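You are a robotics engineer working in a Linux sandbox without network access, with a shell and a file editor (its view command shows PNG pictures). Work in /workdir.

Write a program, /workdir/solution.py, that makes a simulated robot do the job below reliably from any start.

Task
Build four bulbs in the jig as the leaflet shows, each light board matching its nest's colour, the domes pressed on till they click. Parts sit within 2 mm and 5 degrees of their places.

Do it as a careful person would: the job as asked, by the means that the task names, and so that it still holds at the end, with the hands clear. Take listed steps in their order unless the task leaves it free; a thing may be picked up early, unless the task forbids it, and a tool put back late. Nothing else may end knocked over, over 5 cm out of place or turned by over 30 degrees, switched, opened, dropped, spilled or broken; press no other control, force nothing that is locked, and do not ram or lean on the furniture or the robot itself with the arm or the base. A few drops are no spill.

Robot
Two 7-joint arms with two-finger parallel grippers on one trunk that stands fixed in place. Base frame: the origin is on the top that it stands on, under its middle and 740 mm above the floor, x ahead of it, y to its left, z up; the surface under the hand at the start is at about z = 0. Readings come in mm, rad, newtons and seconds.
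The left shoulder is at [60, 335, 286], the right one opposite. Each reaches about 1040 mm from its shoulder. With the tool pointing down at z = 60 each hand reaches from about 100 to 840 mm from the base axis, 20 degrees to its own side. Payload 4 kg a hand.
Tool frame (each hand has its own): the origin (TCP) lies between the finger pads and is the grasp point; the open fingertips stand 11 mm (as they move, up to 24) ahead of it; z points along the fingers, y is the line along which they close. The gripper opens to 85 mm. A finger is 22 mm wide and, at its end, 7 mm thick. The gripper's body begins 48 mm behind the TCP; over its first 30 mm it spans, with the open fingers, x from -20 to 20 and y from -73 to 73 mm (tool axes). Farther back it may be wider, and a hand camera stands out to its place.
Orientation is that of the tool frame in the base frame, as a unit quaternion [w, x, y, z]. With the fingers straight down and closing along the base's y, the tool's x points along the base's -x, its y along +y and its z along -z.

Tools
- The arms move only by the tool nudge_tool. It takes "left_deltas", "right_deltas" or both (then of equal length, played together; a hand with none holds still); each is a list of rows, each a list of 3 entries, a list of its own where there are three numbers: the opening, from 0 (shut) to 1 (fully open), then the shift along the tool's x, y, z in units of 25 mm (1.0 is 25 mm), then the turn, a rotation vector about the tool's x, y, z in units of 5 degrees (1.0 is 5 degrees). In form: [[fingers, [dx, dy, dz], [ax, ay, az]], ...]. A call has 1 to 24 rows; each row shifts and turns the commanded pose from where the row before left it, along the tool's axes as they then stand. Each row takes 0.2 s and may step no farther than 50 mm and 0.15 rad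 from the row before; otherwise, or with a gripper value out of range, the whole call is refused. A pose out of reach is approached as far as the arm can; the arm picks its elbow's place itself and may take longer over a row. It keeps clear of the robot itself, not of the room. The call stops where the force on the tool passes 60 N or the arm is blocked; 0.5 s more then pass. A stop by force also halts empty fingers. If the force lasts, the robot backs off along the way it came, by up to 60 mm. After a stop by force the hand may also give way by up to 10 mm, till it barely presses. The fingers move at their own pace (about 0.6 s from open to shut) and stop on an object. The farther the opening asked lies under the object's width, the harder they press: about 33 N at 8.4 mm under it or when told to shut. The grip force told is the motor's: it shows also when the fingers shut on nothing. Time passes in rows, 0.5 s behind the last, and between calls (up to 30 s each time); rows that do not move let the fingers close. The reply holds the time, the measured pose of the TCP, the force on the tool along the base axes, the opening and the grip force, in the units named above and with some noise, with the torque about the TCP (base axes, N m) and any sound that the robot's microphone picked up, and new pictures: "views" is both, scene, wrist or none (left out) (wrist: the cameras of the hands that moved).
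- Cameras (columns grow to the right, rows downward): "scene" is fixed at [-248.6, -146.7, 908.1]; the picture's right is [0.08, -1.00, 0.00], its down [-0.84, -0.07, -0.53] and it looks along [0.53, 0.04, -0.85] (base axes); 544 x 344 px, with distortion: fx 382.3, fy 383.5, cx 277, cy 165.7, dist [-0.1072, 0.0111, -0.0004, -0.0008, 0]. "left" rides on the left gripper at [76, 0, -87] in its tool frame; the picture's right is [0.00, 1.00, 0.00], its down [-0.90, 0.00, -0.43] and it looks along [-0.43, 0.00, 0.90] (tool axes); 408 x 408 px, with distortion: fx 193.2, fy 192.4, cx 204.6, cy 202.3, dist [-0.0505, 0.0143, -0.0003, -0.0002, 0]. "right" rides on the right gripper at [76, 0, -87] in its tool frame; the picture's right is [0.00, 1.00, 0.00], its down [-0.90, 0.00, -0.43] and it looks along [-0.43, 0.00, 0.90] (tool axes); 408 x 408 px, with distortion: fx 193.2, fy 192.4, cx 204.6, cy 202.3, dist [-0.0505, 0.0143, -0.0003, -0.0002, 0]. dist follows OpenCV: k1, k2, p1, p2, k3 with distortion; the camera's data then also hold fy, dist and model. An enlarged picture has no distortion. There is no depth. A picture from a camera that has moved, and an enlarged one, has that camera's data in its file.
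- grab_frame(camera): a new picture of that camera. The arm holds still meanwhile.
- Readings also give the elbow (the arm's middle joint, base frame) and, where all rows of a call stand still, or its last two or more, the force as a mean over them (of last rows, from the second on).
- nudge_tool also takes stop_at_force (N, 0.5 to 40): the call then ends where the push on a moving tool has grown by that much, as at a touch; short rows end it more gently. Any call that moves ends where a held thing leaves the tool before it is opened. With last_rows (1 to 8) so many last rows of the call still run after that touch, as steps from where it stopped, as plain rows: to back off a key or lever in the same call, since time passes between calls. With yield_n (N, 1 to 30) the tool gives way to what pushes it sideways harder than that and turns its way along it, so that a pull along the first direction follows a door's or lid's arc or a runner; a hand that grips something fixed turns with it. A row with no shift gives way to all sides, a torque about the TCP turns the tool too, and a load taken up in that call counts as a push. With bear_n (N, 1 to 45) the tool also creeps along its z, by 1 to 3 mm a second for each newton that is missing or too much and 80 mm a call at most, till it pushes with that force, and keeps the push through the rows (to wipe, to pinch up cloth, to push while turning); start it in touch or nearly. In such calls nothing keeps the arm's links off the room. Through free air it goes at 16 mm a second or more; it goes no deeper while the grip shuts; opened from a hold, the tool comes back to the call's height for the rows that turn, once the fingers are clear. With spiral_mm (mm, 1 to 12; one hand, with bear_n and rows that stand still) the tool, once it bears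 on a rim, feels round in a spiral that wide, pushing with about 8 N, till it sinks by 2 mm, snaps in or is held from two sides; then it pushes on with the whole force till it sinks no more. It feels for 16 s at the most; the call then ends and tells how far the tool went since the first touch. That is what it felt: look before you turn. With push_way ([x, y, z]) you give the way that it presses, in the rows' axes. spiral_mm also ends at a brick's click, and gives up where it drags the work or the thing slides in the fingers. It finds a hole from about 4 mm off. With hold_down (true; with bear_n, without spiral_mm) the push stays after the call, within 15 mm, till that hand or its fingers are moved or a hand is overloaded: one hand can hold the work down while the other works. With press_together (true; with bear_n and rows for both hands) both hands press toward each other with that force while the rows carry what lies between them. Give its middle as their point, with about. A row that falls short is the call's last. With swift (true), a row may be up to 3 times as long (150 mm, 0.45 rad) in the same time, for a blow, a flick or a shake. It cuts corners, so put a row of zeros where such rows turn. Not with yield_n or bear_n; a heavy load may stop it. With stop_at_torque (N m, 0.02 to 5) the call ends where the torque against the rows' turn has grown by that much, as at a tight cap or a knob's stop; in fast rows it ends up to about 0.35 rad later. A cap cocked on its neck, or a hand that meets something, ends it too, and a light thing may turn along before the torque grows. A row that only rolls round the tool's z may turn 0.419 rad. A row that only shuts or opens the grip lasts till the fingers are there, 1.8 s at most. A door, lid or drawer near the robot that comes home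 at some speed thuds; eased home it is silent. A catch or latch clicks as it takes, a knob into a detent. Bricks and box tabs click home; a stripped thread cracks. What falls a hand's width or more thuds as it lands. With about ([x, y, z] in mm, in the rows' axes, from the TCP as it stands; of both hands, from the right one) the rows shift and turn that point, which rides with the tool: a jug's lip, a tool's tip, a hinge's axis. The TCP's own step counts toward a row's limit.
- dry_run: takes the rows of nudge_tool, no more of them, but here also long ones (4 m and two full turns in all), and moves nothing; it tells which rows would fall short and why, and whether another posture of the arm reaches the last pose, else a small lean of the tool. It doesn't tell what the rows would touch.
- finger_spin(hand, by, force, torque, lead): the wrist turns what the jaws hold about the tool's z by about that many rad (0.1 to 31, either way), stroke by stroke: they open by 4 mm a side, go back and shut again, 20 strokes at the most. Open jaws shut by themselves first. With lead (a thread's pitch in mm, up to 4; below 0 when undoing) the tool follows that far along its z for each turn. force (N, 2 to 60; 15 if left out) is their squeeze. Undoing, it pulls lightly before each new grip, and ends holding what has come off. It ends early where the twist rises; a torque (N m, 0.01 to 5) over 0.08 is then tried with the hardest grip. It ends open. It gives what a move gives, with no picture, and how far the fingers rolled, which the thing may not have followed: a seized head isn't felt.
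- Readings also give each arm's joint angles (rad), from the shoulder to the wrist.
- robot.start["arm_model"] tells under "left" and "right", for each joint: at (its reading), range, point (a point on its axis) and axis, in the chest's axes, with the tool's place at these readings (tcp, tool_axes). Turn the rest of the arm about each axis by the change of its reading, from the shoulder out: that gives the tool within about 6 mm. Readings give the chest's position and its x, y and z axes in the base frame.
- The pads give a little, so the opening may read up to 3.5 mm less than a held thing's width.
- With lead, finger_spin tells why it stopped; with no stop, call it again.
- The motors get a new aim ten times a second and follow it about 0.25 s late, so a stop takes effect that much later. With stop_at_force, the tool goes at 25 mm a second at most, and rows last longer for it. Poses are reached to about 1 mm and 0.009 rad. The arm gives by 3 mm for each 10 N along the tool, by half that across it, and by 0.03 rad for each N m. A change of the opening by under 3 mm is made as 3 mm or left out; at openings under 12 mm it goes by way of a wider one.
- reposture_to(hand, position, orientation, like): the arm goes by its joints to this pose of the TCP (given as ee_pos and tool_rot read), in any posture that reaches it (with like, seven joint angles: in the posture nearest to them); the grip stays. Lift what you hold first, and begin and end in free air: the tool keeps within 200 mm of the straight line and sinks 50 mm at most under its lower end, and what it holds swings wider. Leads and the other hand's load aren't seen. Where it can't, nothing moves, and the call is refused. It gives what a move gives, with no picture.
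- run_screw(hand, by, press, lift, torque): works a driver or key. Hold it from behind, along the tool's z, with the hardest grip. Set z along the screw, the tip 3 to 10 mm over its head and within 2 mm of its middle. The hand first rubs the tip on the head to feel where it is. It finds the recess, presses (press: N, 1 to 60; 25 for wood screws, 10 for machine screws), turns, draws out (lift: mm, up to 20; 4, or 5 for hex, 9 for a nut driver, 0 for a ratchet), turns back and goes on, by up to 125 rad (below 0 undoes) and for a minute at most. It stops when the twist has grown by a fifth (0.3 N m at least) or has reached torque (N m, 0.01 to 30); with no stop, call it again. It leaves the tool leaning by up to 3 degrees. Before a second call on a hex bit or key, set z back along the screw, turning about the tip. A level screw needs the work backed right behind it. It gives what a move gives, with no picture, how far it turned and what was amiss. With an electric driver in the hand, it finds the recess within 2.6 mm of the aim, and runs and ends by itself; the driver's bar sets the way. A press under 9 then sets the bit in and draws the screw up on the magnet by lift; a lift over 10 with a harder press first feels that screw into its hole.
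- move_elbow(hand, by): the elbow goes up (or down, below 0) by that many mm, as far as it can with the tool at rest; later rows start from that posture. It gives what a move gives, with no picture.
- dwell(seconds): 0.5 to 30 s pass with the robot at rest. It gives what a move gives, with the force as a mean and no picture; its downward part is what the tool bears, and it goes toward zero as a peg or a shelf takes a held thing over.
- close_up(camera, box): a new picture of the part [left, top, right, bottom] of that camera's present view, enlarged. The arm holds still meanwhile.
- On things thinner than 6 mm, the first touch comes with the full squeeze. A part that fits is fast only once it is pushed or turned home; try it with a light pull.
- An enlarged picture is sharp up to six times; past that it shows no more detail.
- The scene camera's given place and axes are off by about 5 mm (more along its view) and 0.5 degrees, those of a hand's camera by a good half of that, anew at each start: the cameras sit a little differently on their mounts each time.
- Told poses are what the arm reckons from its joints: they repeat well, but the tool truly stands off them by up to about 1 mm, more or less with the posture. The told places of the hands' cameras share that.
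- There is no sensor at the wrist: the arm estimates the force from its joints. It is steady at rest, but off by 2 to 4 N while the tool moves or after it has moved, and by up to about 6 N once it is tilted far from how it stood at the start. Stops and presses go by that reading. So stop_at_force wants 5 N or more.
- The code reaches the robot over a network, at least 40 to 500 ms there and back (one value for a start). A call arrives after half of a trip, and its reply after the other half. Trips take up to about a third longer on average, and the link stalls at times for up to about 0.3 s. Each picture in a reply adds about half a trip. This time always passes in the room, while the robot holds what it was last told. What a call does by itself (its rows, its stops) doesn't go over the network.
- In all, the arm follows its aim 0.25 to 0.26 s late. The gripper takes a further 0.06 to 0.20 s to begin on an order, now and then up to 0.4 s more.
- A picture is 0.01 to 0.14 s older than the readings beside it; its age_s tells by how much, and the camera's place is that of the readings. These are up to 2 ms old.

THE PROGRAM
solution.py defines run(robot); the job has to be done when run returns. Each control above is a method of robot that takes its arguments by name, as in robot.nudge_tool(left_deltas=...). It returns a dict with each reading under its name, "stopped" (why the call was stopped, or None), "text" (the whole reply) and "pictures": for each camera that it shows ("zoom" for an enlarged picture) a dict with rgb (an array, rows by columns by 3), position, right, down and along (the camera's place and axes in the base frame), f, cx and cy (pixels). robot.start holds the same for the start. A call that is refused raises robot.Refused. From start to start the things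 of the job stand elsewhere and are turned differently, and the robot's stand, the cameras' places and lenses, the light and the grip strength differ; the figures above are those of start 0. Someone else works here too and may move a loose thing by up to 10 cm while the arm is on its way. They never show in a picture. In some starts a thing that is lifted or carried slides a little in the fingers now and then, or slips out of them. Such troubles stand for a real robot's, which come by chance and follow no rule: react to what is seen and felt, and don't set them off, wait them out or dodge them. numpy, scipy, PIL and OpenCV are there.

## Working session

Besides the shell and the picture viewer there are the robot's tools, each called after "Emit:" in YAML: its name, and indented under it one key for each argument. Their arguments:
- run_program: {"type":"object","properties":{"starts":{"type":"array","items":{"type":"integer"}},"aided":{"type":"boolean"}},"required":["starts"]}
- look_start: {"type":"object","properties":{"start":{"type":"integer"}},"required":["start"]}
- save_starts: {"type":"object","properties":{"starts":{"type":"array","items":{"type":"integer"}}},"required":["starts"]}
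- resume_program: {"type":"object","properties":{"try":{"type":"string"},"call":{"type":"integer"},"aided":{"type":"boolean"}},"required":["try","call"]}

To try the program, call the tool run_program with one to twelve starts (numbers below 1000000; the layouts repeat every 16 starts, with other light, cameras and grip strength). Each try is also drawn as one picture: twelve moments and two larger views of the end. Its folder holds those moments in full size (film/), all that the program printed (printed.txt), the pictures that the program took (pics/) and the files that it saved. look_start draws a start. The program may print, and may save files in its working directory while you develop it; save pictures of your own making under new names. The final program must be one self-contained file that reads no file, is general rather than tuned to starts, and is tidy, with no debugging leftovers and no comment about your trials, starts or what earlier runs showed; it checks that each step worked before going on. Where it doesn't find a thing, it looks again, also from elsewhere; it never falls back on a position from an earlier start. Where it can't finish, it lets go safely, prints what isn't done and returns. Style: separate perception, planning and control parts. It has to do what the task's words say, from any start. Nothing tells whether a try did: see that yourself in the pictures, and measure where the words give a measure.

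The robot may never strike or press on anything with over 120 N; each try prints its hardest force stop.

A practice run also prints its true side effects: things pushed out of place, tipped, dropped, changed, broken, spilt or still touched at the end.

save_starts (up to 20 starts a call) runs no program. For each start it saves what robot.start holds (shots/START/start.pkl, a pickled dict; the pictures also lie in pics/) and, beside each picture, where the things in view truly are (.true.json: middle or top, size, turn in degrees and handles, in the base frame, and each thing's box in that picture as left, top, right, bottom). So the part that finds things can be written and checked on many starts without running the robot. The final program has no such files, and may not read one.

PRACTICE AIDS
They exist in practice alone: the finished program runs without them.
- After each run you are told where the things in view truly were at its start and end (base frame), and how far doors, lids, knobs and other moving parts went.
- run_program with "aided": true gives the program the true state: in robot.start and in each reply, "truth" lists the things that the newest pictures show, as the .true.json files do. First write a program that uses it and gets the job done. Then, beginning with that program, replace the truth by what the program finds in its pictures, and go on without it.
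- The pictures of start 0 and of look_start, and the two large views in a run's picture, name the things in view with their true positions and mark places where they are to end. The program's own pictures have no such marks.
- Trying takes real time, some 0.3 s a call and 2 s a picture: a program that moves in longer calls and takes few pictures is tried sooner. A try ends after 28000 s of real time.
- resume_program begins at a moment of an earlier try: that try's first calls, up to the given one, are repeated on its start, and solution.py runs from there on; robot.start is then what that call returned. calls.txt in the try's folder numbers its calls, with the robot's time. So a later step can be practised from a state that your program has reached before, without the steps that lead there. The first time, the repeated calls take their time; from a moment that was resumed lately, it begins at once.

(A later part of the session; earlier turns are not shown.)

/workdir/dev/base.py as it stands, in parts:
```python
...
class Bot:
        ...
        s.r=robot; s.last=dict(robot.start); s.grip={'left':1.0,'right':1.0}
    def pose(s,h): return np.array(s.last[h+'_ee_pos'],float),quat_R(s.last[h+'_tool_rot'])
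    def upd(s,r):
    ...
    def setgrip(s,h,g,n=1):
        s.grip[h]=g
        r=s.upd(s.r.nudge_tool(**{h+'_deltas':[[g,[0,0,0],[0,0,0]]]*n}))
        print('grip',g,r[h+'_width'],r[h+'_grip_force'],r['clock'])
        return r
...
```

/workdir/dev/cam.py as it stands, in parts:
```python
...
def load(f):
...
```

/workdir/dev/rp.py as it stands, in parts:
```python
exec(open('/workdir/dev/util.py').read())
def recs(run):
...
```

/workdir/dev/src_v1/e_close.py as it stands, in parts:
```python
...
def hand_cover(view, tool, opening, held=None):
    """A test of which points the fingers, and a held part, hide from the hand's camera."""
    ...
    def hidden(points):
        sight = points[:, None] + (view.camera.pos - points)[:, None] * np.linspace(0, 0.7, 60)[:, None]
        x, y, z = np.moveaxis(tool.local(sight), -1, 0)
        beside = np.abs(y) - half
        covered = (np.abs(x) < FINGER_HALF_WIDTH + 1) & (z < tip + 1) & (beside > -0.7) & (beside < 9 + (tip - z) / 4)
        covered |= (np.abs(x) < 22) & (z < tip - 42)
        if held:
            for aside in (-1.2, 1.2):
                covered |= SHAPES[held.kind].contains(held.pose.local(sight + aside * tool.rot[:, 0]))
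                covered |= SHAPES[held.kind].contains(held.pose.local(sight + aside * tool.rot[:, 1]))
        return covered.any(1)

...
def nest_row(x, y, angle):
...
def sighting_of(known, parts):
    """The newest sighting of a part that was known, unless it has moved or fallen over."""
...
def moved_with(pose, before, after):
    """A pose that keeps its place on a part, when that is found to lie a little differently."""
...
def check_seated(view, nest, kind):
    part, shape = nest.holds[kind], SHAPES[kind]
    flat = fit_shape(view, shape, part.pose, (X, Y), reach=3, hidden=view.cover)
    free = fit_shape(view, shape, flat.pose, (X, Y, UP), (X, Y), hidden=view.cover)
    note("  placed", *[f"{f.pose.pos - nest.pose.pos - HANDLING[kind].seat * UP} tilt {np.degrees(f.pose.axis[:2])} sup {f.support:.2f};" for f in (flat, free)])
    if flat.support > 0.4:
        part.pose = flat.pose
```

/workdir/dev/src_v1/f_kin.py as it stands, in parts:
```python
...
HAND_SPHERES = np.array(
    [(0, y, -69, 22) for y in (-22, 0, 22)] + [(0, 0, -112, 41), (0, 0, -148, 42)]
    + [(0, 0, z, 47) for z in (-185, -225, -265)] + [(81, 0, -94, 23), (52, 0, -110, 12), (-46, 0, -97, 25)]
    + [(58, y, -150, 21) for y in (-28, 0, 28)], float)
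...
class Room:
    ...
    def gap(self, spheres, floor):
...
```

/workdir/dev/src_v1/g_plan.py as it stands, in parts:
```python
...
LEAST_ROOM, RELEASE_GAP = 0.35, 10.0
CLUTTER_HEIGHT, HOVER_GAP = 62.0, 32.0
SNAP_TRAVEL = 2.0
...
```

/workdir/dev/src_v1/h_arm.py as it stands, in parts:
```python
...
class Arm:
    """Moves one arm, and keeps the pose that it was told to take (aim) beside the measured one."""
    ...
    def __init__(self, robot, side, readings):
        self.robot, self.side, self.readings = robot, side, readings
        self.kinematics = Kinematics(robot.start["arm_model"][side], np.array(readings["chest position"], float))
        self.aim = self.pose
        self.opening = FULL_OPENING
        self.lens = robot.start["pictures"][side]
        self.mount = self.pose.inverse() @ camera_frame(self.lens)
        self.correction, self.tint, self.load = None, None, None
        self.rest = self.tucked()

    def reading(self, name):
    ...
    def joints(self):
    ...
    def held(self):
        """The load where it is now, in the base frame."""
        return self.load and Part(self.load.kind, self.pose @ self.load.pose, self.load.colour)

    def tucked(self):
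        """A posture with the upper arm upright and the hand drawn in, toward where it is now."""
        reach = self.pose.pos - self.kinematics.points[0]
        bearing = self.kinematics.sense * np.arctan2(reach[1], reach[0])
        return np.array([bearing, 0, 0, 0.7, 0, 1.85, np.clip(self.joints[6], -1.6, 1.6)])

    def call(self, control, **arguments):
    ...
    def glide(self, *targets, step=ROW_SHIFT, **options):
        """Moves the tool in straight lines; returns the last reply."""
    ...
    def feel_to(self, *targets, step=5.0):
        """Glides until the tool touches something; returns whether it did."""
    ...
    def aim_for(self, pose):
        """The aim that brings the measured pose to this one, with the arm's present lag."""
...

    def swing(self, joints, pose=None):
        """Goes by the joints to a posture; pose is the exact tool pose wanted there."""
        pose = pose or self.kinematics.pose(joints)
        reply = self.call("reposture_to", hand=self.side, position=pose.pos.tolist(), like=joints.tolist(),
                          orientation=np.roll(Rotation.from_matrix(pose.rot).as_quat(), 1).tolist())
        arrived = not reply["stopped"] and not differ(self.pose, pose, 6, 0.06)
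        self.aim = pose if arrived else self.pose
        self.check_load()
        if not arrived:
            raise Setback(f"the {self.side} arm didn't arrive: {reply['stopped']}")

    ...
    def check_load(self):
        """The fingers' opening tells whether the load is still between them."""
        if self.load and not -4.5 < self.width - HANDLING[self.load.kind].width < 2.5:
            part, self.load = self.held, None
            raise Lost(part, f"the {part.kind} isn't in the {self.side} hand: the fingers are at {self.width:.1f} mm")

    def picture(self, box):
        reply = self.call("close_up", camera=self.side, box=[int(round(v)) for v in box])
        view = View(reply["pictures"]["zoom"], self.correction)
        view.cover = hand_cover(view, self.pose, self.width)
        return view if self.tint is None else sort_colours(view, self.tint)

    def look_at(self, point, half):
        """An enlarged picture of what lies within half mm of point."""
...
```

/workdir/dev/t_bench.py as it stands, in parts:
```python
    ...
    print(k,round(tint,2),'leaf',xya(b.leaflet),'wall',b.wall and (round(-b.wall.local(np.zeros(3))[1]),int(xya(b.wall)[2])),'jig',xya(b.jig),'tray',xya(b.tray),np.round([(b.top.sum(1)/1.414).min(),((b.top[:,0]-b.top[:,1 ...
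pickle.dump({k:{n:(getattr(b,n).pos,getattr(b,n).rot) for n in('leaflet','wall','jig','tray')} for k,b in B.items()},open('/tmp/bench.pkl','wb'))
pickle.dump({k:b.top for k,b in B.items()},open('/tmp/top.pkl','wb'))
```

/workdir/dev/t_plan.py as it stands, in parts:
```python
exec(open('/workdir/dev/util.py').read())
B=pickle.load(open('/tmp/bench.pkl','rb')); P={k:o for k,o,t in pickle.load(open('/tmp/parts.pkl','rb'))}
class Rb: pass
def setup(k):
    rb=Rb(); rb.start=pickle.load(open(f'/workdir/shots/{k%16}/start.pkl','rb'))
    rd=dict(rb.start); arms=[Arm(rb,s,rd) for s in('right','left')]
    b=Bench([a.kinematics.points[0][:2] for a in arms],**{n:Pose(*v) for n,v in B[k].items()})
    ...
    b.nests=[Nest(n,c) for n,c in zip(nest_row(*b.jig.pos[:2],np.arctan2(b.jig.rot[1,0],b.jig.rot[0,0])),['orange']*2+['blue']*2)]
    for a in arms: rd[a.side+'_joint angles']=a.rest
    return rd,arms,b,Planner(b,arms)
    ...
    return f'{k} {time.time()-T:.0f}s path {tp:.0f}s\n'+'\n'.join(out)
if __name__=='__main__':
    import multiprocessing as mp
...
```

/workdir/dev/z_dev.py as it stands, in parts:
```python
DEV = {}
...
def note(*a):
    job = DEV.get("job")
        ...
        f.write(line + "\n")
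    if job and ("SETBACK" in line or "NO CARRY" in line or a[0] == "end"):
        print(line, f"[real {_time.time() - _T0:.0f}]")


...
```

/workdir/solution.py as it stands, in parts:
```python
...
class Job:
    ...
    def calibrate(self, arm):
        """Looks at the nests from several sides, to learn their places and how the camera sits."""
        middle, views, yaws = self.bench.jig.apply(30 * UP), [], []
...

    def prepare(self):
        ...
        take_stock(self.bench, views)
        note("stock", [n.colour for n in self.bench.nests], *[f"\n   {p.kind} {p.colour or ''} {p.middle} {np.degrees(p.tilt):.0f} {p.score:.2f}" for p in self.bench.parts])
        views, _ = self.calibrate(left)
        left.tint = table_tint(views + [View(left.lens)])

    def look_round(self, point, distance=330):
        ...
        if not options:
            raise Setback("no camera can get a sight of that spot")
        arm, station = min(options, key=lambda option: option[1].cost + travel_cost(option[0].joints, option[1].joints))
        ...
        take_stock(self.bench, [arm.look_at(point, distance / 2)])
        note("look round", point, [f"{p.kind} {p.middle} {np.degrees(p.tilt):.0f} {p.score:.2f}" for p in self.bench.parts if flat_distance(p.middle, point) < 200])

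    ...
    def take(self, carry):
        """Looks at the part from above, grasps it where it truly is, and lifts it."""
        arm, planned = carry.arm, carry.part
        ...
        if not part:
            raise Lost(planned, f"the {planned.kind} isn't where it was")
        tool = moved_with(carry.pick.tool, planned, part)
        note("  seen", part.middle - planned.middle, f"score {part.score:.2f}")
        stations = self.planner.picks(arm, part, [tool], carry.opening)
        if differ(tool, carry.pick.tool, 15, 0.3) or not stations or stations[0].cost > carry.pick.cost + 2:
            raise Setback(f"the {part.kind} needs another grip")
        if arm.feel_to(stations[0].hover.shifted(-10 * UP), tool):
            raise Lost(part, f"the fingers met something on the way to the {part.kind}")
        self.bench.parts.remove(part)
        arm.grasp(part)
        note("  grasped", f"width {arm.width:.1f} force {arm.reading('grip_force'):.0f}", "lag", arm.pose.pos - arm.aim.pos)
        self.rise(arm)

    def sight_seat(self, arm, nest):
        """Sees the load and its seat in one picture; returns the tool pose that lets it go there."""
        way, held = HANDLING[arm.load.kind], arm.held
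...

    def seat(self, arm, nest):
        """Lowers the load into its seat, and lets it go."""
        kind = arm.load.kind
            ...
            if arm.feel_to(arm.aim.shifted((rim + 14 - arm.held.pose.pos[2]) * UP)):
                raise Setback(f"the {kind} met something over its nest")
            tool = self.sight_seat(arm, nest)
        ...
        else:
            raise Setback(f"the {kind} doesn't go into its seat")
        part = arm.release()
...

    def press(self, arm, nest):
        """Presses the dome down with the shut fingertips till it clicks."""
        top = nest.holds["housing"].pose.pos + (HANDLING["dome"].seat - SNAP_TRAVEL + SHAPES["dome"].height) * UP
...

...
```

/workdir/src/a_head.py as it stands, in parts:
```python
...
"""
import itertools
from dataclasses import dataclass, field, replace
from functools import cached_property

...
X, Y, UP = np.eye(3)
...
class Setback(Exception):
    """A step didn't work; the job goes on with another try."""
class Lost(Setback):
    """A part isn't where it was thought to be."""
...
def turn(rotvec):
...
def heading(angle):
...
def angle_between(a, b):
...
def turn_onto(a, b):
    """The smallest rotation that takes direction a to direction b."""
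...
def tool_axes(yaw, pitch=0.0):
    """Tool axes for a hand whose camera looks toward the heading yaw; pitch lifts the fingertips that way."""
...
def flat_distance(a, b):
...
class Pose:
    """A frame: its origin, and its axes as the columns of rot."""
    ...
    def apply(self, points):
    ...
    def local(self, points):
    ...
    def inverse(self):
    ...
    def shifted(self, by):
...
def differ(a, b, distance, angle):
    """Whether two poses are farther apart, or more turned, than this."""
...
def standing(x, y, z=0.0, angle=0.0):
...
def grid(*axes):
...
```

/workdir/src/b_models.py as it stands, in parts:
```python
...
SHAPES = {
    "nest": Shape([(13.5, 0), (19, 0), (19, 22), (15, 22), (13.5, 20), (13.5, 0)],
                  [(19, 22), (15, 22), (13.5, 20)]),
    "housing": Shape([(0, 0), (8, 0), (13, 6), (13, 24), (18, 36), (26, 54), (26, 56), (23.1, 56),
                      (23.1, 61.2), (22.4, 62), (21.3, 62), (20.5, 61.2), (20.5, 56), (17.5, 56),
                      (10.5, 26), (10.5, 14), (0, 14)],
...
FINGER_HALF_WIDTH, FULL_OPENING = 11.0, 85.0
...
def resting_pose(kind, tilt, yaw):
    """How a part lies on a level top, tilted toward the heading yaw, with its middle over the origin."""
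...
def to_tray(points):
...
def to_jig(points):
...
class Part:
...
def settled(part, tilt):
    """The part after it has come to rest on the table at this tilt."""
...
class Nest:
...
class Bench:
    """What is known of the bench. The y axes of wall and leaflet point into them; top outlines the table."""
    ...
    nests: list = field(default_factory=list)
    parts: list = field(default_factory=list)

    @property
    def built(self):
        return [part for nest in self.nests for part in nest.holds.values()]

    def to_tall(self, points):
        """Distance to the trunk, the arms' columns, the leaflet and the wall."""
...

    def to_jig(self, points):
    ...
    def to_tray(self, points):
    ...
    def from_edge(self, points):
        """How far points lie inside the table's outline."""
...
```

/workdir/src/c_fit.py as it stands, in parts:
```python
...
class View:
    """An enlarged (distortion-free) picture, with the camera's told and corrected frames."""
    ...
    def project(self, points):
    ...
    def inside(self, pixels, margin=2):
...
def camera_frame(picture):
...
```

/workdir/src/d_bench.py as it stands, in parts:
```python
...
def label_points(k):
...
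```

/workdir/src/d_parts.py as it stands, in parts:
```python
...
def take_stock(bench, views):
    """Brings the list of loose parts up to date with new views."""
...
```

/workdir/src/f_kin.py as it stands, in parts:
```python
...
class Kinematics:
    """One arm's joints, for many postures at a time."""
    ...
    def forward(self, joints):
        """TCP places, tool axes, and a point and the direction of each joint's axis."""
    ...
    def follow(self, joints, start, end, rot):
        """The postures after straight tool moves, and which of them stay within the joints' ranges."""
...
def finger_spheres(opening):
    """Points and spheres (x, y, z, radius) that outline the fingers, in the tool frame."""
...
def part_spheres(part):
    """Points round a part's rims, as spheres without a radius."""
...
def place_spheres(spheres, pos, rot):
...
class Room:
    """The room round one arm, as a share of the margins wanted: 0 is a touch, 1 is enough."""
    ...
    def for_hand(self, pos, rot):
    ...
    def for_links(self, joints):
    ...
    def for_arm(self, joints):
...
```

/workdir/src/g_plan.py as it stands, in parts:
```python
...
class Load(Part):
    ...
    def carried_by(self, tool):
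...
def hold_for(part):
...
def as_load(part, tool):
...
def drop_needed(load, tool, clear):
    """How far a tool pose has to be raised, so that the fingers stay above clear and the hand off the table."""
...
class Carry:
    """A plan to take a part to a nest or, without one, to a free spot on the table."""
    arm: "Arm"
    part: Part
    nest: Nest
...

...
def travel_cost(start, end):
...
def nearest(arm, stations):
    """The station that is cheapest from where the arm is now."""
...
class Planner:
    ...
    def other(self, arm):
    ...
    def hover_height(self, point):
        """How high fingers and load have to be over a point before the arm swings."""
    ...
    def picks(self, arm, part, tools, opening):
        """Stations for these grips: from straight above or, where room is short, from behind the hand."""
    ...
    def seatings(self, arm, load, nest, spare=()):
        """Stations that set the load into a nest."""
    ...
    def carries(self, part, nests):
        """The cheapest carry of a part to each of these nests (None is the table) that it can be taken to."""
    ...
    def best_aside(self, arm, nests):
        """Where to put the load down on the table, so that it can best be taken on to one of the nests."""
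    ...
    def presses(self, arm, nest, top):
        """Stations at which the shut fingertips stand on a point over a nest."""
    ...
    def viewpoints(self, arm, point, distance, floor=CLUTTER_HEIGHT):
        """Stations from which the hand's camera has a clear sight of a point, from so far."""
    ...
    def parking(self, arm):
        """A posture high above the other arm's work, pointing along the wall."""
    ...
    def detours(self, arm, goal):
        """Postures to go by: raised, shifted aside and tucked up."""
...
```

```bash
cd /workdir; python3 - <<'EOF'
p='/workdir/src/h_arm.py'; s=open(p).read()
s=s.replace('''        return self.load and Part(self.load.kind, self.pose @ self.load.pose, self.load.colour)
''','''        return self.load and self.load.carried_by(self.pose)
''')
s=s.replace('''        return np.array([bearing, 0, 0, 0.7, 0, 1.85, np.clip(self.joints[6], -1.6, 1.6)])
''','''        return np.append(bearing, TUCKED[1:])
''')
old=s[s.index('    def swing(self'):s.index('    def picture(self')]
new='''    def swing(self, joints, pose=None, splits=2):
        """Goes by the joints to a posture, in shorter stretches if need be; pose is the exact tool pose there."""
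        pose = pose or self.kinematics.pose(joints)
        try:
            reply = self.call("reposture_to", hand=self.side, position=pose.pos.tolist(), like=joints.tolist(),
                              orientation=np.roll(Rotation.from_matrix(pose.rot).as_quat(), 1).tolist())
        except Setback:
            if not splits:
                raise
            note("  refused", self.joints, joints)
            self.swing((self.joints + joints) / 2, None, splits - 1)
            return self.swing(joints, pose, splits - 1)
        arrived = not reply["stopped"] and not differ(self.pose, pose, 6, 0.06)
        self.aim = pose if arrived else self.pose
        self.check_load()
        if not arrived or np.abs(self.joints - joints).max() > 0.5:
            raise Setback(f"the {self.side} arm didn't arrive: {reply['stopped']}")

    def set_opening(self, opening):
        if abs(opening - self.opening) > 0.5:
            self.opening = float(np.clip(opening, 0, FULL_OPENING))
            self.glide(self.aim)

    def grasp(self, part):
        """Shuts the fingers on a part that stands between them."""
        self.set_opening(hold_for(part).width - self.SQUEEZE)
        self.load = as_load(part, self.pose)
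        self.load.pose.pos[1] -= self.load.pose.apply(self.load.hold.pinch * UP)[1]
        self.check_load()

    def release(self):
        """Opens the fingers; returns the part where it was let go."""
        part, width, self.load = self.held, self.load.hold.width, None
        self.set_opening(width + RELEASE_GAP)
        return part

    def check_load(self):
        """The fingers' opening tells whether the load is still between them."""
        if self.load and not -4.5 < self.width - self.load.hold.width < 2.5:
            part, self.load = self.held, None
            raise Lost(part, f"the {part.kind} isn't in the {self.side} hand: the fingers are at {self.width:.1f} mm")

'''
s=s.replace(old,new); open(p,'w').write(s)
p='/workdir/src/e_close.py'; s=open(p).read()
s=s.replace("HANDLING[kind].seat","SEATS[kind].base")
s=s.replace("covered |= (np.abs(x) < 22) & (z < tip - 42)","covered |= (np.abs(x) < 21) & (z < np.maximum(tip - 40 + 0.7 * np.minimum(beside, 0), -46))")
open(p,'w').write(s)
EOF
cat > src/i_job.py <<'EOF'
# ======================================================================================
# The job: getting about, and finding things
# ======================================================================================

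SURVEY_SPOTS, SURVEY_HEIGHT = ((450, -250), (630, -380), (240, -110), (170, 130)), 330.0
FINGER_FREE_BOXES = ((0, 0, 228, 228), (180, 0, 408, 228))


class Mover:
    """Takes the arms from place to place, one at a time, with the other one out of the way."""

    def __init__(self, planner):
        self.planner = planner

    def travel(self, arm, joints, floor, pose=None):
        path = self.planner.path(arm, joints, floor)
        for via in path[:-1]:
            arm.swing(via)
        arm.swing(path[-1], pose)

    def park(self, arm, floor=CLUTTER_HEIGHT):
        if np.abs(arm.joints - arm.rest)[:6].max() > 0.15:
            self.travel(arm, np.append(arm.rest[:6], arm.joints[6]), floor)

    def go(self, arm, station, floor=CLUTTER_HEIGHT):
        """Swings the arm to a station's upper pose."""
        self.park(self.planner.other(arm), floor)
        try:
            self.travel(arm, station.joints, floor, station.hover)
        except Setback:
            self.planner.bar(arm, station)
            raise

    def rise(self, arm, slant=0.0):
        """Lifts the hand till fingers and load are clear of the things on the table."""
        spheres = np.vstack([finger_spheres(arm.opening)] + ([part_spheres(arm.load)] if arm.load else []))
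        lift = self.planner.hover_height(arm.pose.pos) - arm.pose.apply(spheres[:, :3])[:, 2].min()
        if lift > 3:
            arm.glide(arm.aim.shifted(min(lift, PLUMB_RISE) * UP), arm.aim.shifted(lift * UP + slant), step=15)


class Scout:
    """Finds the things on the bench with the hands' cameras."""

    def __init__(self, planner, mover):
        self.planner, self.mover, self.bench, self.arms = planner, mover, planner.bench, planner.arms
        self.facings = itertools.cycle(np.radians([135, 0, 225, 90, 315, 180, 45, 270]))

    def prepare(self):
        """Learns where everything is, and how the cameras sit."""
        right, left = self.arms
        views = self.survey(right)
        for arm in self.arms:
            arm.rest = self.planner.parking(arm)
        close_views, poses = self.calibrate(right)
        for view in views:
            view.camera = view.told @ right.correction
        find_bench(views, self.bench)
        along = poses[-1].pos - poses[0].pos
        self.bench.jig = standing(*(poses[0].pos + along / 2)[:2], 0, np.arctan2(along[1], along[0]))
        self.bench.nests = [Nest(pose, self.read_label(k, views + close_views)) for k, pose in enumerate(poses)]
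        take_stock(self.bench, views)
        note("stock", [n.colour for n in self.bench.nests], *[f"\n   {p.kind} {p.colour or ''} {p.middle} {np.degrees(p.tilt):.0f} {p.score:.2f}" for p in self.bench.parts])
        views, _ = self.calibrate(left)
        left.tint = table_tint(views + [View(left.lens)])

    def survey(self, arm):
        """Looks down on the table from high up, if need be from more sides, till jig and leaflet are found."""
        pictures, floor = [], SURVEY_HEIGHT - 60
        for each in self.arms:
            each.glide(each.aim.shifted(60 * UP))
        for yaw in np.radians([135, 90, -45]):
            for spot in SURVEY_SPOTS:
                tool = Pose(np.array([*spot, SURVEY_HEIGHT]), tool_axes(yaw))
                stations = self.planner.stations(arm, self.planner.room(arm, FULL_OPENING, floor=floor), [tool])
                with suppress(Setback):
                    self.mover.go(arm, nearest(arm, [s for s in stations if abs(s.joints[2]) < 0.1] or stations), floor)
                    pictures += [arm.picture(box) for box in FINGER_FREE_BOXES]
            if pictures:
                arm.tint = table_tint(pictures)
                find_bench([sort_colours(view, arm.tint) for view in pictures], self.bench)
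            if self.bench.jig and self.bench.leaflet:
                return pictures
        raise Setback("the jig and the leaflet can't be found")

    def calibrate(self, arm):
        """Looks at the nests from several sides, to learn their places and how the camera sits."""
        middle, along, views, sides = self.bench.jig.apply(30 * UP), self.bench.jig.rot[:, 0], [], []
        for distance in (250, 215, 235, 200, 260, 220, 240):
            stations = [station for station in self.planner.viewpoints(arm, middle, distance)
                        if all(angle_between(station.tool.rot[:, 1], side) > 1.2 for side in sides[-2:])]
            with suppress(Setback):
                self.mover.go(arm, nearest(arm, stations))
                sides.append(arm.pose.rot[:, 1])
                views.append(arm.look_at(middle, 130))
            if len(views) >= 3:
                correction, poses, miss = calibrate(views, nest_row(*middle[:2], np.arctan2(along[1], along[0])))
                note("calib", arm.side, correction and (correction.pos, np.degrees(Rotation.from_matrix(correction.rot).as_rotvec())), miss, poses[0].pos, poses[3].pos)
                if miss < 0.6:
                    arm.correction = correction
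                    return views, poses
        raise Setback(f"the {arm.side} camera can't make out the nests")

    def read_label(self, k, views):
        """The colour of nest k's label; where the views don't tell, it is looked at from nearer by."""
        for _ in range(4):
            if colour := label_colour(views, self.bench.jig, k):
                return colour
            with suppress(Setback):
                views = [self.view_of(self.bench.jig.apply(label_points(k).mean(0)), 220, self.arms[:1])]
        raise Setback(f"the colour of nest {k + 1} can't be read")

    def view_of(self, point, distance, arms=None, half=None):
        """A new picture of a point, taken from another side each time as far as may be."""
        facing = heading(next(self.facings))
        options = [(station.cost + travel_cost(arm.joints, station.joints) + 0.3 * station.tool.rot[:, 0] @ facing,
                    arm, station) for arm in arms or self.arms
                   for station in self.planner.viewpoints(arm, point, distance)]
        if not options:
            raise Setback("no camera can get a sight of that spot")
        _, arm, station = min(options, key=lambda option: option[0])
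        arm.set_opening(FULL_OPENING)
        self.mover.go(arm, station)
        return arm.look_at(point, half or distance / 2)

    def look_round(self, point):
        """Takes stock of what lies round a point."""
        with suppress(Setback):
            take_stock(self.bench, [self.view_of(point * [1, 1, 0], 330)])
            note("look round", point, [f"{p.kind} {p.middle} {np.degrees(p.tilt):.0f} {p.score:.2f}" for p in self.bench.parts if flat_distance(p.middle, point) < 200])

    def lookouts(self, near):
        """Spots that cover the table twice over, the nearest ones to a point first."""
        spots = [near]
        for shift in (0, 110):
            points = grid(np.arange(-220, 1000, 220) + shift, np.arange(-770, 450, 220) + shift, [0])
            points = points[(self.bench.from_edge(points) > 0) & (self.bench.to_tall(points + 10 * UP) > 0)]
            spots += sorted(points, key=lambda point: flat_distance(point, near))
        return spots


# ======================================================================================
# The job: handling one part
# ======================================================================================

class Handler:
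    """Takes parts, puts them in their places and checks that they are there."""

    def __init__(self, planner, mover, scout):
        self.planner, self.mover, self.scout, self.bench = planner, mover, scout, planner.bench

    def take(self, carry):
        """Looks at the part from above, grasps it where it truly is, and lifts it."""
        arm, planned = carry.arm, carry.part
        arm.set_opening(carry.opening)
        self.mover.go(arm, carry.pick)
        self.bench.parts.remove(planned)
        take_stock(self.bench, [arm.look_at(planned.middle, 75)])
        part = sighting_of(planned, self.bench.parts)
        if not part:
            self.planner.bar(arm, carry.pick)
            raise Lost(planned, f"the {planned.kind} isn't where it was")
        tool = moved_with(carry.pick.tool, planned, part)
        note("  seen", part.middle - planned.middle, f"score {part.score:.2f}")
        stations = self.planner.picks(arm, part, [tool], carry.opening)
        if differ(tool, carry.pick.tool, 15, 0.3) or not stations or stations[0].cost > carry.pick.cost + 2:
            raise Setback(f"the {part.kind} needs another grip")
        self.bench.parts.remove(part)
        try:
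            if arm.feel_to(stations[0].hover, tool.shifted(PLUMB_RISE * UP), tool):
                raise Lost(part, f"the fingers met something on the way to the {part.kind}")
            arm.grasp(part)
            note("  grasped", f"width {arm.width:.1f} force {arm.reading('grip_force'):.0f}", "lag", arm.pose.pos - arm.aim.pos)
        except Setback:
            self.planner.bar(arm, carry.pick)
            arm.set_opening(max(carry.opening, arm.width + 4))
            raise
        finally:
            self.mover.rise(arm, stations[0].slant)

    def sight_seat(self, arm, nest):
        """Sees the load and its seat in one picture; returns the tool pose that lets it go there."""
        seat, held = SEATS[arm.load.kind], arm.held
        view = arm.look_at(held.middle - 8 * UP, 50)
        held.pose = fit_held(view, held, arm.pose)
        arm.load.pose = arm.pose.inverse() @ held.pose
        under = fit_seat(view, nest, hand_cover(view, arm.pose, arm.width, held))
        upright = turn_onto(held.pose.axis, UP) @ arm.pose.rot
        tool = Pose(under.pos + seat.base * UP - upright @ arm.load.pose.pos, upright)
        return tool.shifted(drop_needed(arm.load, tool, nest.pose.pos[2] + seat.clear) * UP)

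    def seat(self, arm, nest):
        """Lowers the load into its seat, and lets it go."""
        kind = arm.load.kind
        seat = SEATS[kind]
        self.mover.go(arm, nearest(arm, self.planner.seatings(arm, arm.load, nest)))
        rim = nest.pose.pos[2] + seat.rim
        for _ in range(3):
            if arm.feel_to(arm.aim.shifted((rim + 14 - arm.held.pose.pos[2]) * UP)):
                raise Setback(f"the {kind} met something over its nest")
            tool = self.sight_seat(arm, nest)
            base = (tool @ arm.load.pose).pos[2]
            ready = tool.shifted(max(3, rim + 5 - base) * UP)
            arm.feel_to(arm.aim_for(ready))
            touched = arm.feel_to(arm.aim_for(ready.shifted(-2.5 * UP)), arm.aim_for(tool.shifted(-0.7 * UP)), step=2.5)
            proud = arm.pose.pos[2] - tool.pos[2]
            note("  down", "touched", touched, "end", arm.pose.pos - tool.pos, "F", arm.reading("force"))
            if proud < 0.4 * (rim - base) + 1 or not touched:
                break
        else:
            raise Setback(f"the {kind} doesn't go into its seat")
        part = arm.release()
        part.pose = Pose(part.pose.pos * [1, 1, 0] + (nest.pose.pos[2] + seat.base) * UP, np.eye(3))
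        nest.holds[kind] = part
        self.mover.rise(arm)
        check_seated(arm.look_at(part.middle, 48), nest, kind)

    def press(self, arm, nest):
        """Presses the dome down with the shut fingertips till it clicks."""
        top = nest.holds["housing"].pose.pos + (SEATS["dome"].base - SNAP_TRAVEL + SHAPES["dome"].height) * UP
        arm.set_opening(0)
        station = nearest(arm, self.planner.presses(arm, nest, top))
        self.mover.go(arm, station)
        arm.feel_to(station.tool.shifted(5 * UP))
        free = arm.reading("force")[2]
        for _ in range(16):
            reply = arm.glide(arm.aim.shifted(-2 * UP))
            if reply.get("heard") or reply["stopped"] or arm.reading("force")[2] - free > 36:
                break
        note("  press", reply.get("heard"), arm.reading("force")[2] - free, arm.pose.pos - station.tool.pos)
        self.mover.rise(arm)

    def set_aside(self, arm, nests):
        """Puts the load down on a free spot of the table."""
        station = self.planner.best_aside(arm, nests)
        note("  aside", station.tool.pos, f"lean {np.degrees(angle_between(station.tool.axis, -UP)):.0f} rest {np.degrees(station.rest_tilt):.0f} cost {station.cost:.1f}")
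        self.mover.go(arm, station)
        if not arm.feel_to(station.tool.shifted(8 * UP)):
            arm.feel_to(arm.aim_for(station.tool.shifted(-0.5 * UP)), step=2.5)
        self.bench.parts.insert(0, settled(arm.release(), station.rest_tilt))
        self.mover.rise(arm)


# ======================================================================================
# The job: the leaflet's steps
# ======================================================================================

STEPS = ("housing", "driver", "sink", "board", "dome")
TRIES_PER_STEP, COSTLIEST_CARRY = 18, 7.0


class Job:
    def __init__(self, robot):
        readings = dict(robot.start)
        self.arms = [Arm(robot, side, readings) for side in ("right", "left")]
        self.bench = Bench([arm.kinematics.points[0, :2] for arm in self.arms])
        self.planner = Planner(self.bench, self.arms)
        self.mover = Mover(self.planner)
        self.scout = Scout(self.planner, self.mover)
        self.handler = Handler(self.planner, self.mover, self.scout)

    def open_nests(self, kind):
        return [nest for nest in self.bench.nests if len(nest.holds) == STEPS.index(kind)]

    def candidates(self, kind):
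        """The surest parts for this step, one for each open nest at most, with the nests that they may go to."""
        nests, found = self.open_nests(kind), []
        for colour in sorted({nest.colour for nest in nests}) if kind == "board" else [None]:
            wanted = [nest for nest in nests if colour in (None, nest.colour)]
            parts = [part for part in self.bench.parts if (part.kind, part.colour) == (kind, colour)]
            found += [(part, wanted) for part in parts[:len(wanted)]]
        return found

    def next_carry(self, kind):
        """A carry to a nest, the part with the least choice first; else one that makes a part easier to take."""
        candidates = self.candidates(kind)
        options = list(filter(None, (self.planner.carries(part, nests) for part, nests in candidates)))
        if easy := [carries for carries in options if carries[0].cost < COSTLIEST_CARRY]:
            return max(easy, key=lambda carries: carries[-1].cost - carries[0].cost - 3 * len(carries))[0]
        direct = min((carries[0] for carries in options), key=lambda carry: carry.cost, default=None)
        for part, _ in candidates:
            for aside in self.planner.carries(part, [None]):
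                return direct if direct and direct.cost < aside.cost + 4 else aside
        neighbours = [other for part, _ in candidates for other in self.bench.parts
                      if other is not part and flat_distance(other.middle, part.middle) < 80]
        return direct or next((carry for other in neighbours for carry in self.planner.carries(other, [None])), None)

    def carry_out(self, carry):
        arm, kind = carry.arm, carry.part.kind
        note(kind, carry.part.middle, f"tilt {np.degrees(carry.part.tilt):.0f}", arm.side, carry.nest and self.bench.nests.index(carry.nest), f"cost {carry.cost:.1f} lean {np.degrees(angle_between(carry.pick.tool.axis, -UP)):.0f} slant {np.linalg.norm(carry.pick.slant):.0f}")
        self.handler.take(carry)
        if not carry.nest:
            self.handler.set_aside(arm, self.open_nests(kind))
            return
        self.handler.seat(arm, carry.nest)
        if kind == "dome":
            self.handler.press(arm, carry.nest)

    def step(self, kind):
        """Gives every nest that is ready for it a part of this kind."""
        self.planner.barred.clear()
        lookouts = self.scout.lookouts(self.bench.jig.pos)
        for _ in range(TRIES_PER_STEP):
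            while lookouts and len(self.candidates(kind)) < len(self.open_nests(kind)):
                self.bench.tumbled.add(kind)
                self.scout.look_round(lookouts.pop(0))
            if not self.candidates(kind):
                return
            try:
                if carry := self.next_carry(kind):
                    self.carry_out(carry)
                    continue
                note("NO CARRY", kind, [p.middle for p, _ in self.candidates(kind)])
                self.planner.barred.clear()
                part, _ = self.candidates(kind)[0]
                self.bench.parts.remove(part)
                raise Lost(part, f"there is no way to grasp the {kind} as it seems to lie")
            except Setback as setback:
                note("SETBACK", setback)
                self.free_hands()
                if isinstance(setback, Lost):
                    self.bench.tumbled.add(setback.part.kind)
                    lookouts = self.scout.lookouts(setback.part.middle)
                    self.scout.look_round(lookouts.pop(0))

    def free_hands(self):
        """Lifts the hands clear of everything, and puts down what they hold."""
        for arm, _ in itertools.product(self.arms, range(3)):
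            with suppress(Setback):
                self.mover.rise(arm)
                if arm.load:
                    self.handler.set_aside(arm, self.open_nests(arm.load.kind))

    def undone(self):
        return [f"bulb {k + 1} lacks its {', '.join(STEPS[len(nest.holds):])}"
                for k, nest in enumerate(self.bench.nests) if len(nest.holds) < len(STEPS)]


def run(robot):
    job = Job(robot)
    DEV["job"] = job
    try:
        job.scout.prepare()
    except Setback as setback:
        print(f"No bulb is built: {setback}.")
        return
    for kind in STEPS:
        job.step(kind)
    job.free_hands()
    for arm in job.arms:
        with suppress(Setback):
            job.mover.park(arm)
    note("end", [len(nest.holds) for nest in job.bench.nests])
    print(f"Not done: {'; '.join(job.undone())}." if job.undone() else "Four bulbs are built.")
EOF
python3 - <<'EOF'
p='/workdir/src/a_head.py'; s=open(p).read()
s=s.replace("import itertools\n","import itertools\nfrom contextlib import suppress\n"); open(p,'w').write(s)
p='/workdir/src/b_models.py'; s=open(p).read()
s=s.replace("    parts: list = field(default_factory=list)\n\n    @property\n    def built","    parts: list = field(default_factory=list)\n    tumbled: set = field(default_factory=set)\n\n    @property\n    def built"); open(p,'w').write(s)
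EOF
cat > dev/fake.py <<'EOF'
"""Kinematic stand-in for the robot, with perception replaced by the truth: tests planning and the job's logic."""
exec(open('/workdir/dev/util.py').read())
import copy,os
B=pickle.load(open('/tmp/bench.pkl','rb')); PP={k:o for k,o,t in pickle.load(open('/tmp/parts.pkl','rb'))}; TOP=pickle.load(open('/tmp/top.pkl','rb'))
KEY={k%16:k for k in B}; DEV={}; LOG=[]
def note(*a): LOG.append(' '.join(str(x) for x in a))
ALLT={"housing":(0,74,180),"driver":(0,90),"sink":(0,90,180),"board":(0,130,180),"dome":(0,180)}
class Fake:
    class Refused(Exception): pass
    def __init__(s,n,p_move=0.,p_slip=0.,odd=None):
        s.rng=np.random.default_rng(n); k=KEY[n%16]; s.p_move,s.p_slip=p_move,p_slip
        st=pickle.load(open(f'/workdir/shots/{n%16}/start.pkl','rb')); s.kin={}; s.q={}; s.aim={}; s.w={'left':85.,'right':85.}; s.held={'left':None,'right':None}
        s.mount={}
        for a in('left','right'):
            kin=s.kin[a]=Kinematics(st['arm_model'][a],np.array(st['chest position'])); q=np.array([st[a+'_joint angles']]); p=kin.pose(q[0])
            s.mount[a]=p.inverse()@camera_frame(st['pictures'][a])
            sh=s.rng.uniform(-1,1,3)*[70,60,0]; sh[2]=s.rng.uniform(255,355)-p.pos[2]
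            if (p.pos+sh)@[.707,.707,0]>430: sh[:2]=0
            q,ok=kin.follow(q,p.pos[None],p.pos[None]+sh,p.rot[None]); s.q[a]=q[0]; s.aim[a]=kin.pose(q[0])
            st['pictures'][a]=dict(st['pictures'][a],**s.cam(a))
        b=s.b=Bench([s.kin[a].points[0][:2] for a in('right','left')],**{m:Pose(*v) for m,v in B[k].items()}); b.top=TOP[k]
        parts=[Part(kind,Pose(pos,rot),col,sc) for _,kind,col,pos,rot,sc in PP[k]]
        b.parts=[p for kind in HOLDS for p in [q for q in parts if q.kind==kind and not (q.kind=='driver' and q.lying and q.score<0.3) and not(k==30 and q.kind=='housing' and q.lying and q.middle[0]<50 and q.middle[1]<-180)][:4]]
        s.nests=nest_row(*b.jig.pos[:2],np.arctan2(b.jig.rot[1,0],b.jig.rot[0,0])); b.nests=[Nest(p,c) for p,c in zip(s.nests,['orange']*2+['blue']*2)]
        s.clock=0; s.worst=(99,''); s.events=[]; s.start={**st,**s.read()}
    def cam(s,a):
        c=s.kin[a].pose(s.q[a])@s.mount[a]; return dict(position=c.pos,right=c.rot[:,0],down=c.rot[:,1],along=c.rot[:,2])
    def read(s):
        r={'stopped':None,'clock':getattr(s,'clock',0)}
        for a in s.q:
            p=s.kin[a].pose(s.q[a]); r.update({a+'_ee_pos':p.pos,a+'_tool_rot':np.roll(Rotation.from_matrix(p.rot).as_quat(),1),a+'_joint angles':s.q[a].copy(),a+'_width':s.w[a],a+'_force':np.zeros(3),a+'_grip_force':0.})
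        return r
    def check(s,a,qs,what):
        o='left' if a=='right' else 'right'
        room=Room(s.b,s.kin[a],s.kin[o].spheres(s.q[o]),s.w[a],floor=0.,load=s.held[a])
        pos,rot=s.kin[a].forward(qs)[:2]
        g={'links':room.for_links(qs).min()*50,'hand':room.gap(place_spheres(HAND_SPHERES,pos,rot),0.).min()}
        if what=='swing': g['fingers']=room.gap(place_spheres(room.fingers,pos,rot),0.).min()
        m=min(g,key=g.get)
        if g[m]<s.worst[0]: s.worst=(round(float(g[m])),f'{a} {m} {what} t{s.clock:.0f}')
    def scatter(s,part,near,lo,hi,tilt):
        for _ in range(500):
            xy=near*[1,1,0]+s.rng.uniform(lo,hi)*heading(s.rng.uniform(0,7)); p=Part(part.kind,resting_pose(part.kind,np.radians(tilt),s.rng.uniform(0,7)).shifted(xy),part.colour,.6)
            pts=part_spheres(p)[:,:3]
            if min([s.b.to_tall(pts).min(),s.b.to_jig(pts).min(),s.b.to_tray(pts).min()]+[o.distance(pts).min() for o in s.b.parts+s.b.built])>3 and xy@[.707,.707,0]>-230 and xy@[.707,-.707,0]<820: return p
    def nudge_tool(s,left_deltas=None,right_deltas=None,**o):
        a='left' if left_deltas else 'right'; qs=[]; heard=None
        for f,d,r in left_deltas or right_deltas:
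            assert np.linalg.norm(d)<=2 and np.linalg.norm(r)*np.radians(5)<=.15
            s.aim[a]=t=s.aim[a]@Pose(np.array(d)*25,turn(np.radians(r)*5)); q=s.q[a][None]
            for _ in range(3): q,m=s.kin[a].step(q,t.pos[None],t.rot[None])
            s.q[a]=q[0]; qs.append(q[0]); s.clock+=.2; w=f*85; tool=s.kin[a].pose(q[0])
            if s.held[a] and w>s.held[a].hold.width:
                p=s.held[a].carried_by(tool); s.held[a]=None
                n=[n for n in s.b.nests if flat_distance(n.pose.pos,p.middle)<5]
                if n:
                    assert len(n[0].holds)==STEPS.index(p.kind) and p.tilt<.05 and p.colour in(None,n[0].colour); p.pose=n[0].pose.shifted(SEATS[p.kind].base*UP); n[0].holds[p.kind]=p
                else:
                    T=SET_DOWN_TILTS[p.kind]; t0=min(T,key=lambda t:abs(t-np.degrees(p.tilt))); s.b.parts.append(settled(p,np.radians(T[t0]))); s.events.append(f'{p.kind}>{t0}')
            if not s.held[a] and w<s.w[a]:
                for p in list(s.b.parts):
                    h=hold_for(p)
                    if np.linalg.norm(tool.local(p.pose.apply(h.pinch*UP))-[0,0,15])<14 and w<h.width:
                        s.b.parts.remove(p)
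                        if s.rng.random()<s.p_move and p.upright: s.b.parts.append(s.scatter(p,p.middle,60,100,0)); s.events.append(f'mv {p.kind}{s.b.parts[-1].middle[:2].round()}')
                        else: s.held[a]=as_load(p,tool)
            s.w[a]=s.held[a].hold.width if s.held[a] else w
            if w<1 and any('dome' in n.holds and np.linalg.norm(tool.pos-n.pose.pos-124*UP)<3 for n in s.b.nests): heard='snap'
        s.check(a,np.array(qs),'glide'); s.clock+=.7
        return {**s.read(),'heard':heard}
    def reposture_to(s,hand,position,orientation,like):
        a=hand; like=np.array(like); s.check(a,np.linspace(s.q[a],like,25),'swing'); s.clock+=np.abs(like-s.q[a])[:6].max()/.3+1
        mid=s.kin[a].pose((s.q[a]+like)/2).pos
        s.aim[a]=t=Pose(np.array(position),Rotation.from_quat(np.roll(orientation,-1)).as_matrix()); q=like[None]
        for _ in range(3): q,m=s.kin[a].step(q,t.pos[None],t.rot[None])
        s.q[a]=q[0]
        if s.held[a] and s.rng.random()<s.p_slip:
            p=s.held[a]; s.held[a]=None; s.w[a]-=8; t=s.rng.choice(ALLT[p.kind]); s.b.parts.append(s.scatter(p,mid,0,150,t)); s.events.append(f'slip {p.kind}{t}{s.b.parts[-1].middle[:2].round()}')
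        return s.read()
    def close_up(s,camera,box):
        L=s.start['pictures'][camera]; z=408/(box[2]-box[0]); s.clock+=.5
        return {**s.read(),'pictures':{'zoom':dict(rgb=np.zeros((408,408,3),np.uint8),f=L['f']*z,cx=(L['cx']-box[0])*z,cy=(L['cy']-box[1])*z,**s.cam(camera))}}
def _vinit(self,picture,correction=None):
    self.picture=picture; self.rgb=picture['rgb']; self.focal=picture['f']; self.centre=np.array([picture['cx'],picture['cy']]); self.told=self.camera=camera_frame(picture); self.cover=None
View.__init__=_vinit
def table_tint(v): return 0.
def sort_colours(v,t): return v
def find_bench(views,b):
    t=DEV['rb'].b; b.leaflet,b.wall,b.jig,b.tray,b.top=t.leaflet,t.wall,t.jig,t.tray,t.top
def calibrate(views,nests): return Pose(np.zeros(3),np.eye(3)),DEV['rb'].nests,0.1
def label_colour(v,j,k): return DEV['rb'].b.nests[k].colour
def visible(v,p):
    return v.camera.local(p.middle)[2]>50 and v.inside(v.project(p.middle),10) and (DEV['rb'].b.to_tall(np.linspace(v.camera.pos,p.middle,40))>0).all() and not v.cover(part_spheres(p)[:,:3]).mean()>.5
def parts_in(v,b): return [copy.copy(p) for p in DEV['rb'].b.parts if visible(v,p)]
def shows_gone(v,p): return visible(v,p) and not any(flat_distance(p.middle,o.middle)<15 for o in DEV['rb'].b.parts)
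def fit_held(v,p,t,*a): return p.pose
def fit_seat(v,n,h): return n.pose
def check_seated(*a): return True
exec(open('/workdir/dev/fake_more.py').read())
def one(args):
    n,pm,ps=args; LOG.clear(); rb=DEV['rb']=Fake(n,pm,ps); t=time.time()
    import io,contextlib,traceback
    with contextlib.redirect_stdout(io.StringIO()):
        try: run(rb)
        except Exception: LOG.append('SETBACK CRASH '+traceback.format_exc()[-700:])
    open(f'/tmp/fake_{n}.log','w').write('\n'.join(LOG))
    done=[len(x.holds) for x in rb.b.nests]
    import collections
    bad=dict(collections.Counter(l[:700 if 'CRASH' in l else 60] for l in LOG if l.startswith(('SETBACK','NO CARRY')) and "isn't in the" not in l and 'no way to grasp' not in l))
    return f"{n} {'OK' if done==[5]*4 else done} {rb.clock:.0f}s cpu {time.time()-t:.0f} worst {rb.worst} {' '.join(rb.events)[:300]} {bad or ''}"
if __name__=='__main__':
    import multiprocessing as mp
    pm,ps=float(sys.argv[1]),float(sys.argv[2]); ns=eval(sys.argv[3])
    with mp.Pool(2) as Q:
        for r in Q.imap(one,[(n,pm,ps) for n in ns]): print(r,flush=True)
EOF
touch dev/fake_more.py; export OMP_NUM_THREADS=1; time python3 dev/fake.py 0 0 "range(16)"
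```

```text
0 OK 675s cpu 46 worst (18, 'right hand swing t131') housing>74 
1 OK 658s cpu 51 worst (9, 'right fingers swing t325')  
2 OK 655s cpu 41 worst (14, 'left fingers swing t197')  
3 OK 622s cpu 33 worst (9, 'right fingers swing t158')  
4 OK 699s cpu 44 worst (8, 'right fingers swing t185')  
5 OK 648s cpu 33 worst (13, 'right fingers swing t579')  
6 OK 647s cpu 42 worst (16, 'right hand glide t376')  
7 OK 654s cpu 28 worst (17, 'right fingers swing t145')  
8 OK 639s cpu 31 worst (15, 'right hand glide t430')  
9 OK 661s cpu 39 worst (14, 'left fingers swing t224')  
10 OK 656s cpu 34 worst (11, 'right fingers swing t252')  
11 OK 740s cpu 88 worst (13, 'right fingers swing t141')  {'SETBACK no clear path for the right arm': 2, 'SETBACK no clear path for the left arm': 1}
12 OK 643s cpu 26 worst (20, 'right fingers swing t133')  
13 [5, 5, 5, 1] 558s cpu 47 worst (20, 'right links swing t24')  {'NO CARRY driver [array([399.84, 188.08,  10.  ])]': 15}
14 OK 694s cpu 45 worst (18, 'right fingers swing t164') housing>74 
15 OK 666s cpu 34 worst (16, 'right fingers swing t131')  
real	5m34.442s
user	10m31.066s
sys	0m0.931s
```

```bash
cd /workdir; sed -i "s/not (q.kind=='driver' and q.lying and q.score<0.3)/not (q.kind=='driver' and q.lying)/" dev/fake.py; for n in 0 14 11 5; do echo == $n; grep -E "tilt [1-9]|aside|SETBACK|slant [1-9]|cost [4-9]" /tmp/fake_$n.log | cut -c1-150; done; grep -B3 SETBACK /tmp/fake_11.log | cut -c1-150
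```

```text
== 0
housing [368.49  24.55  19.74] tilt 73 right None cost 9.9 lean 1 slant 0
  aside [ 293.93 -177.33   37.3 ] lean 2 rest 74 cost 13.6
housing [ 300.   -200.     19.39] tilt 74 right 3 cost 4.5 lean 26 slant 0
== 14
housing [403.36 -82.96  19.74] tilt 73 right None cost 10.6 lean 11 slant 0
  aside [ 314.54 -420.39   37.13] lean 10 rest 74 cost 13.7
housing [ 320.   -400.     19.39] tilt 74 right 3 cost 4.4 lean 38 slant 0
== 11
housing [-16.86 145.37  19.74] tilt 73 right 1 cost 4.6 lean 37 slant 0
SETBACK no clear path for the right arm
housing [-16.86 145.37  19.74] tilt 73 right 1 cost 4.8 lean 37 slant 0
SETBACK no clear path for the right arm
housing [-16.86 145.37  19.74] tilt 73 left 1 cost 4.9 lean 37 slant 0
SETBACK no clear path for the left arm
housing [-16.86 145.37  19.74] tilt 73 left 1 cost 5.0 lean 37 slant 0
== 5
driver [56.87 53.71 19.5 ] tilt 0 right 2 cost 5.5 lean 24 slant 38
  grasped width 52.0 force 0 lag [ 0.  0. -0.]
  down touched False end [ 0.   0.  -0.7] F [0. 0. 0.]
housing [-16.86 145.37  19.74] tilt 73 right 1 cost 4.6 lean 37 slant 0
SETBACK no clear path for the right arm
--
  grasped width 52.0 force 0 lag [ 0.  0. -0.]
  down touched False end [ 0.  -0.  -0.7] F [0. 0. 0.]
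housing [-16.86 145.37  19.74] tilt 73 right 1 cost 4.8 lean 37 slant 0
SETBACK no clear path for the right arm
--
  grasped width 52.0 force 0 lag [-0. -0. -0.]
  down touched False end [ 0.   0.  -0.7] F [0. 0. 0.]
housing [-16.86 145.37  19.74] tilt 73 left 1 cost 4.9 lean 37 slant 0
SETBACK no clear path for the left arm
```

```bash
cd /workdir; cat > dev/t_path.py <<'EOF'
import sys; sys.argv=sys.argv; __name__='x'
exec(open('/workdir/dev/fake.py').read())
_p=Planner.path; CASES=[]
def path(self,arm,goal,floor):
    t=time.time()
    try: return _p(self,arm,goal,floor)
    except Setback:
        room=self.room(arm,arm.opening,parked=False,floor=floor,load=arm.load)
        q=np.linspace(arm.joints,goal,10); print(time.time()-t,arm.side,arm.joints,goal,'\n links',room.for_links(q),'\n hand',room.for_hand(*arm.kinematics.forward(q)[:2]))
        d=self.detours(arm,goal); print(' det',room.for_arm(d)); print(arm.kinematics.pose(goal).pos,arm.kinematics.pose(goal).axis)
        CASES.append(1)
        if len(CASES)==3: raise SystemExit
        raise
Planner.path=path
rb=DEV['rb']=Fake(int(sys.argv[1])); run(rb)
EOF
OMP_NUM_THREADS=1 python3 dev/t_path.py 11
```

```text
Traceback (most recent call last):
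  File "/workdir/dev/t_path.py", line 2, in <module>
    exec(open('/workdir/dev/fake.py').read())
    ~~~~^^^^^^^^^^^^^^^^^^^^^^^^^^^^^^^^^^^^^
  File "<string>", line 2, in <module>
  File "<string>", line 3, in <module>
  File "/workdir/src/g_plan.py", line 135, in <module>
    @dataclass
     ^^^^^^^^^
AttributeError: 'NoneType' object has no attribute '__dict__'. Did you mean: '__dir__'?
```

```bash
cd /workdir; sed -i 's/    arm: "Arm"/    arm: object/' src/g_plan.py; OMP_NUM_THREADS=1 python3 dev/t_path.py 11
```

```text
7.4236977100372314 right [ 0.94  0.35  0.    2.13 -0.    0.66  0.89] [ 2.34  1.03  0.7   1.13 -0.07  1.52  0.98] 
 links [ 2.31  2.23  2.15  2.08  1.63  0.6  -0.43 -1.21 -0.06  1.19] 
 hand [1.69 1.58 1.57 1.36 1.25 1.24 1.36 1.6  1.95 2.38]
 det [ 2.39  2.48  2.52  2.29  2.23  2.26  2.36  2.48  2.52  2.5   2.42  1.05  0.76  0.12 -0.05 -0.16  1.46  1.78  0.85  0.48  1.35  1.36  1.22  2.    1.09 -0.19
 -0.18  0.35  0.84  1.79  2.13  0.38  0.37  2.52  2.52  2.33  2.33 -1.49 -1.49  2.52  2.52  2.52  2.52]
[-44.55 156.26 129.78] [ 0.56 -0.22 -0.8 ]
9.0521399974823 right [-0.03  0.56 -0.01  1.85 -0.42  1.   -0.75] [ 2.34  1.03  0.7   1.13 -0.07  1.52 -2.16] 
 links [ 2.1   2.05  2.    1.95  1.48  1.45  1.2  -0.8  -0.73  1.19] 
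 hand [1.69 1.45 0.84 0.38 0.13 0.04 0.16 0.58 1.33 2.38]
 det [ 2.17  2.27  2.36  2.02  2.06  2.17  2.3   2.36  2.29  2.17  2.06  1.05  0.76  0.12 -0.05 -0.16  1.46  1.78  0.85  0.48  1.56  2.01  2.05 -0.93 -2.08 -0.57
  1.79  2.03  2.1   2.06  1.83  2.52  2.52  2.52  2.52  2.33  2.33 -3.61 -2.33  2.52  2.52  2.52  2.52]
[-44.55 156.26 129.78] [ 0.56 -0.22 -0.8 ]
6.637862205505371 left [ 0.78 -0.   -0.    0.45  0.    0.6   0.29] [ 2.25  0.55 -0.7   2.3   0.72  1.17 -0.01] 
 links [ 2.52  2.52  2.5   0.25 -0.37 -0.59 -0.59  0.74  1.59  1.54] 
 hand [ 7.4  10.57  8.18  5.31  4.41  1.41  1.42  2.47  1.55  2.38]
 det [ 1.91  2.42  2.52  1.77  0.13  1.59  2.01  1.7   1.42  0.85  0.84  0.33 -0.45 -0.39  0.98 -0.04 -1.17 -0.82 -0.15 -0.6  -1.01  2.52  2.52  2.52  2.52  2.27
  2.27 -2.74 -3.71  2.52  2.52  2.52  2.52]
[-44.55 156.26 129.78] [ 0.56 -0.22 -0.8 ]
```

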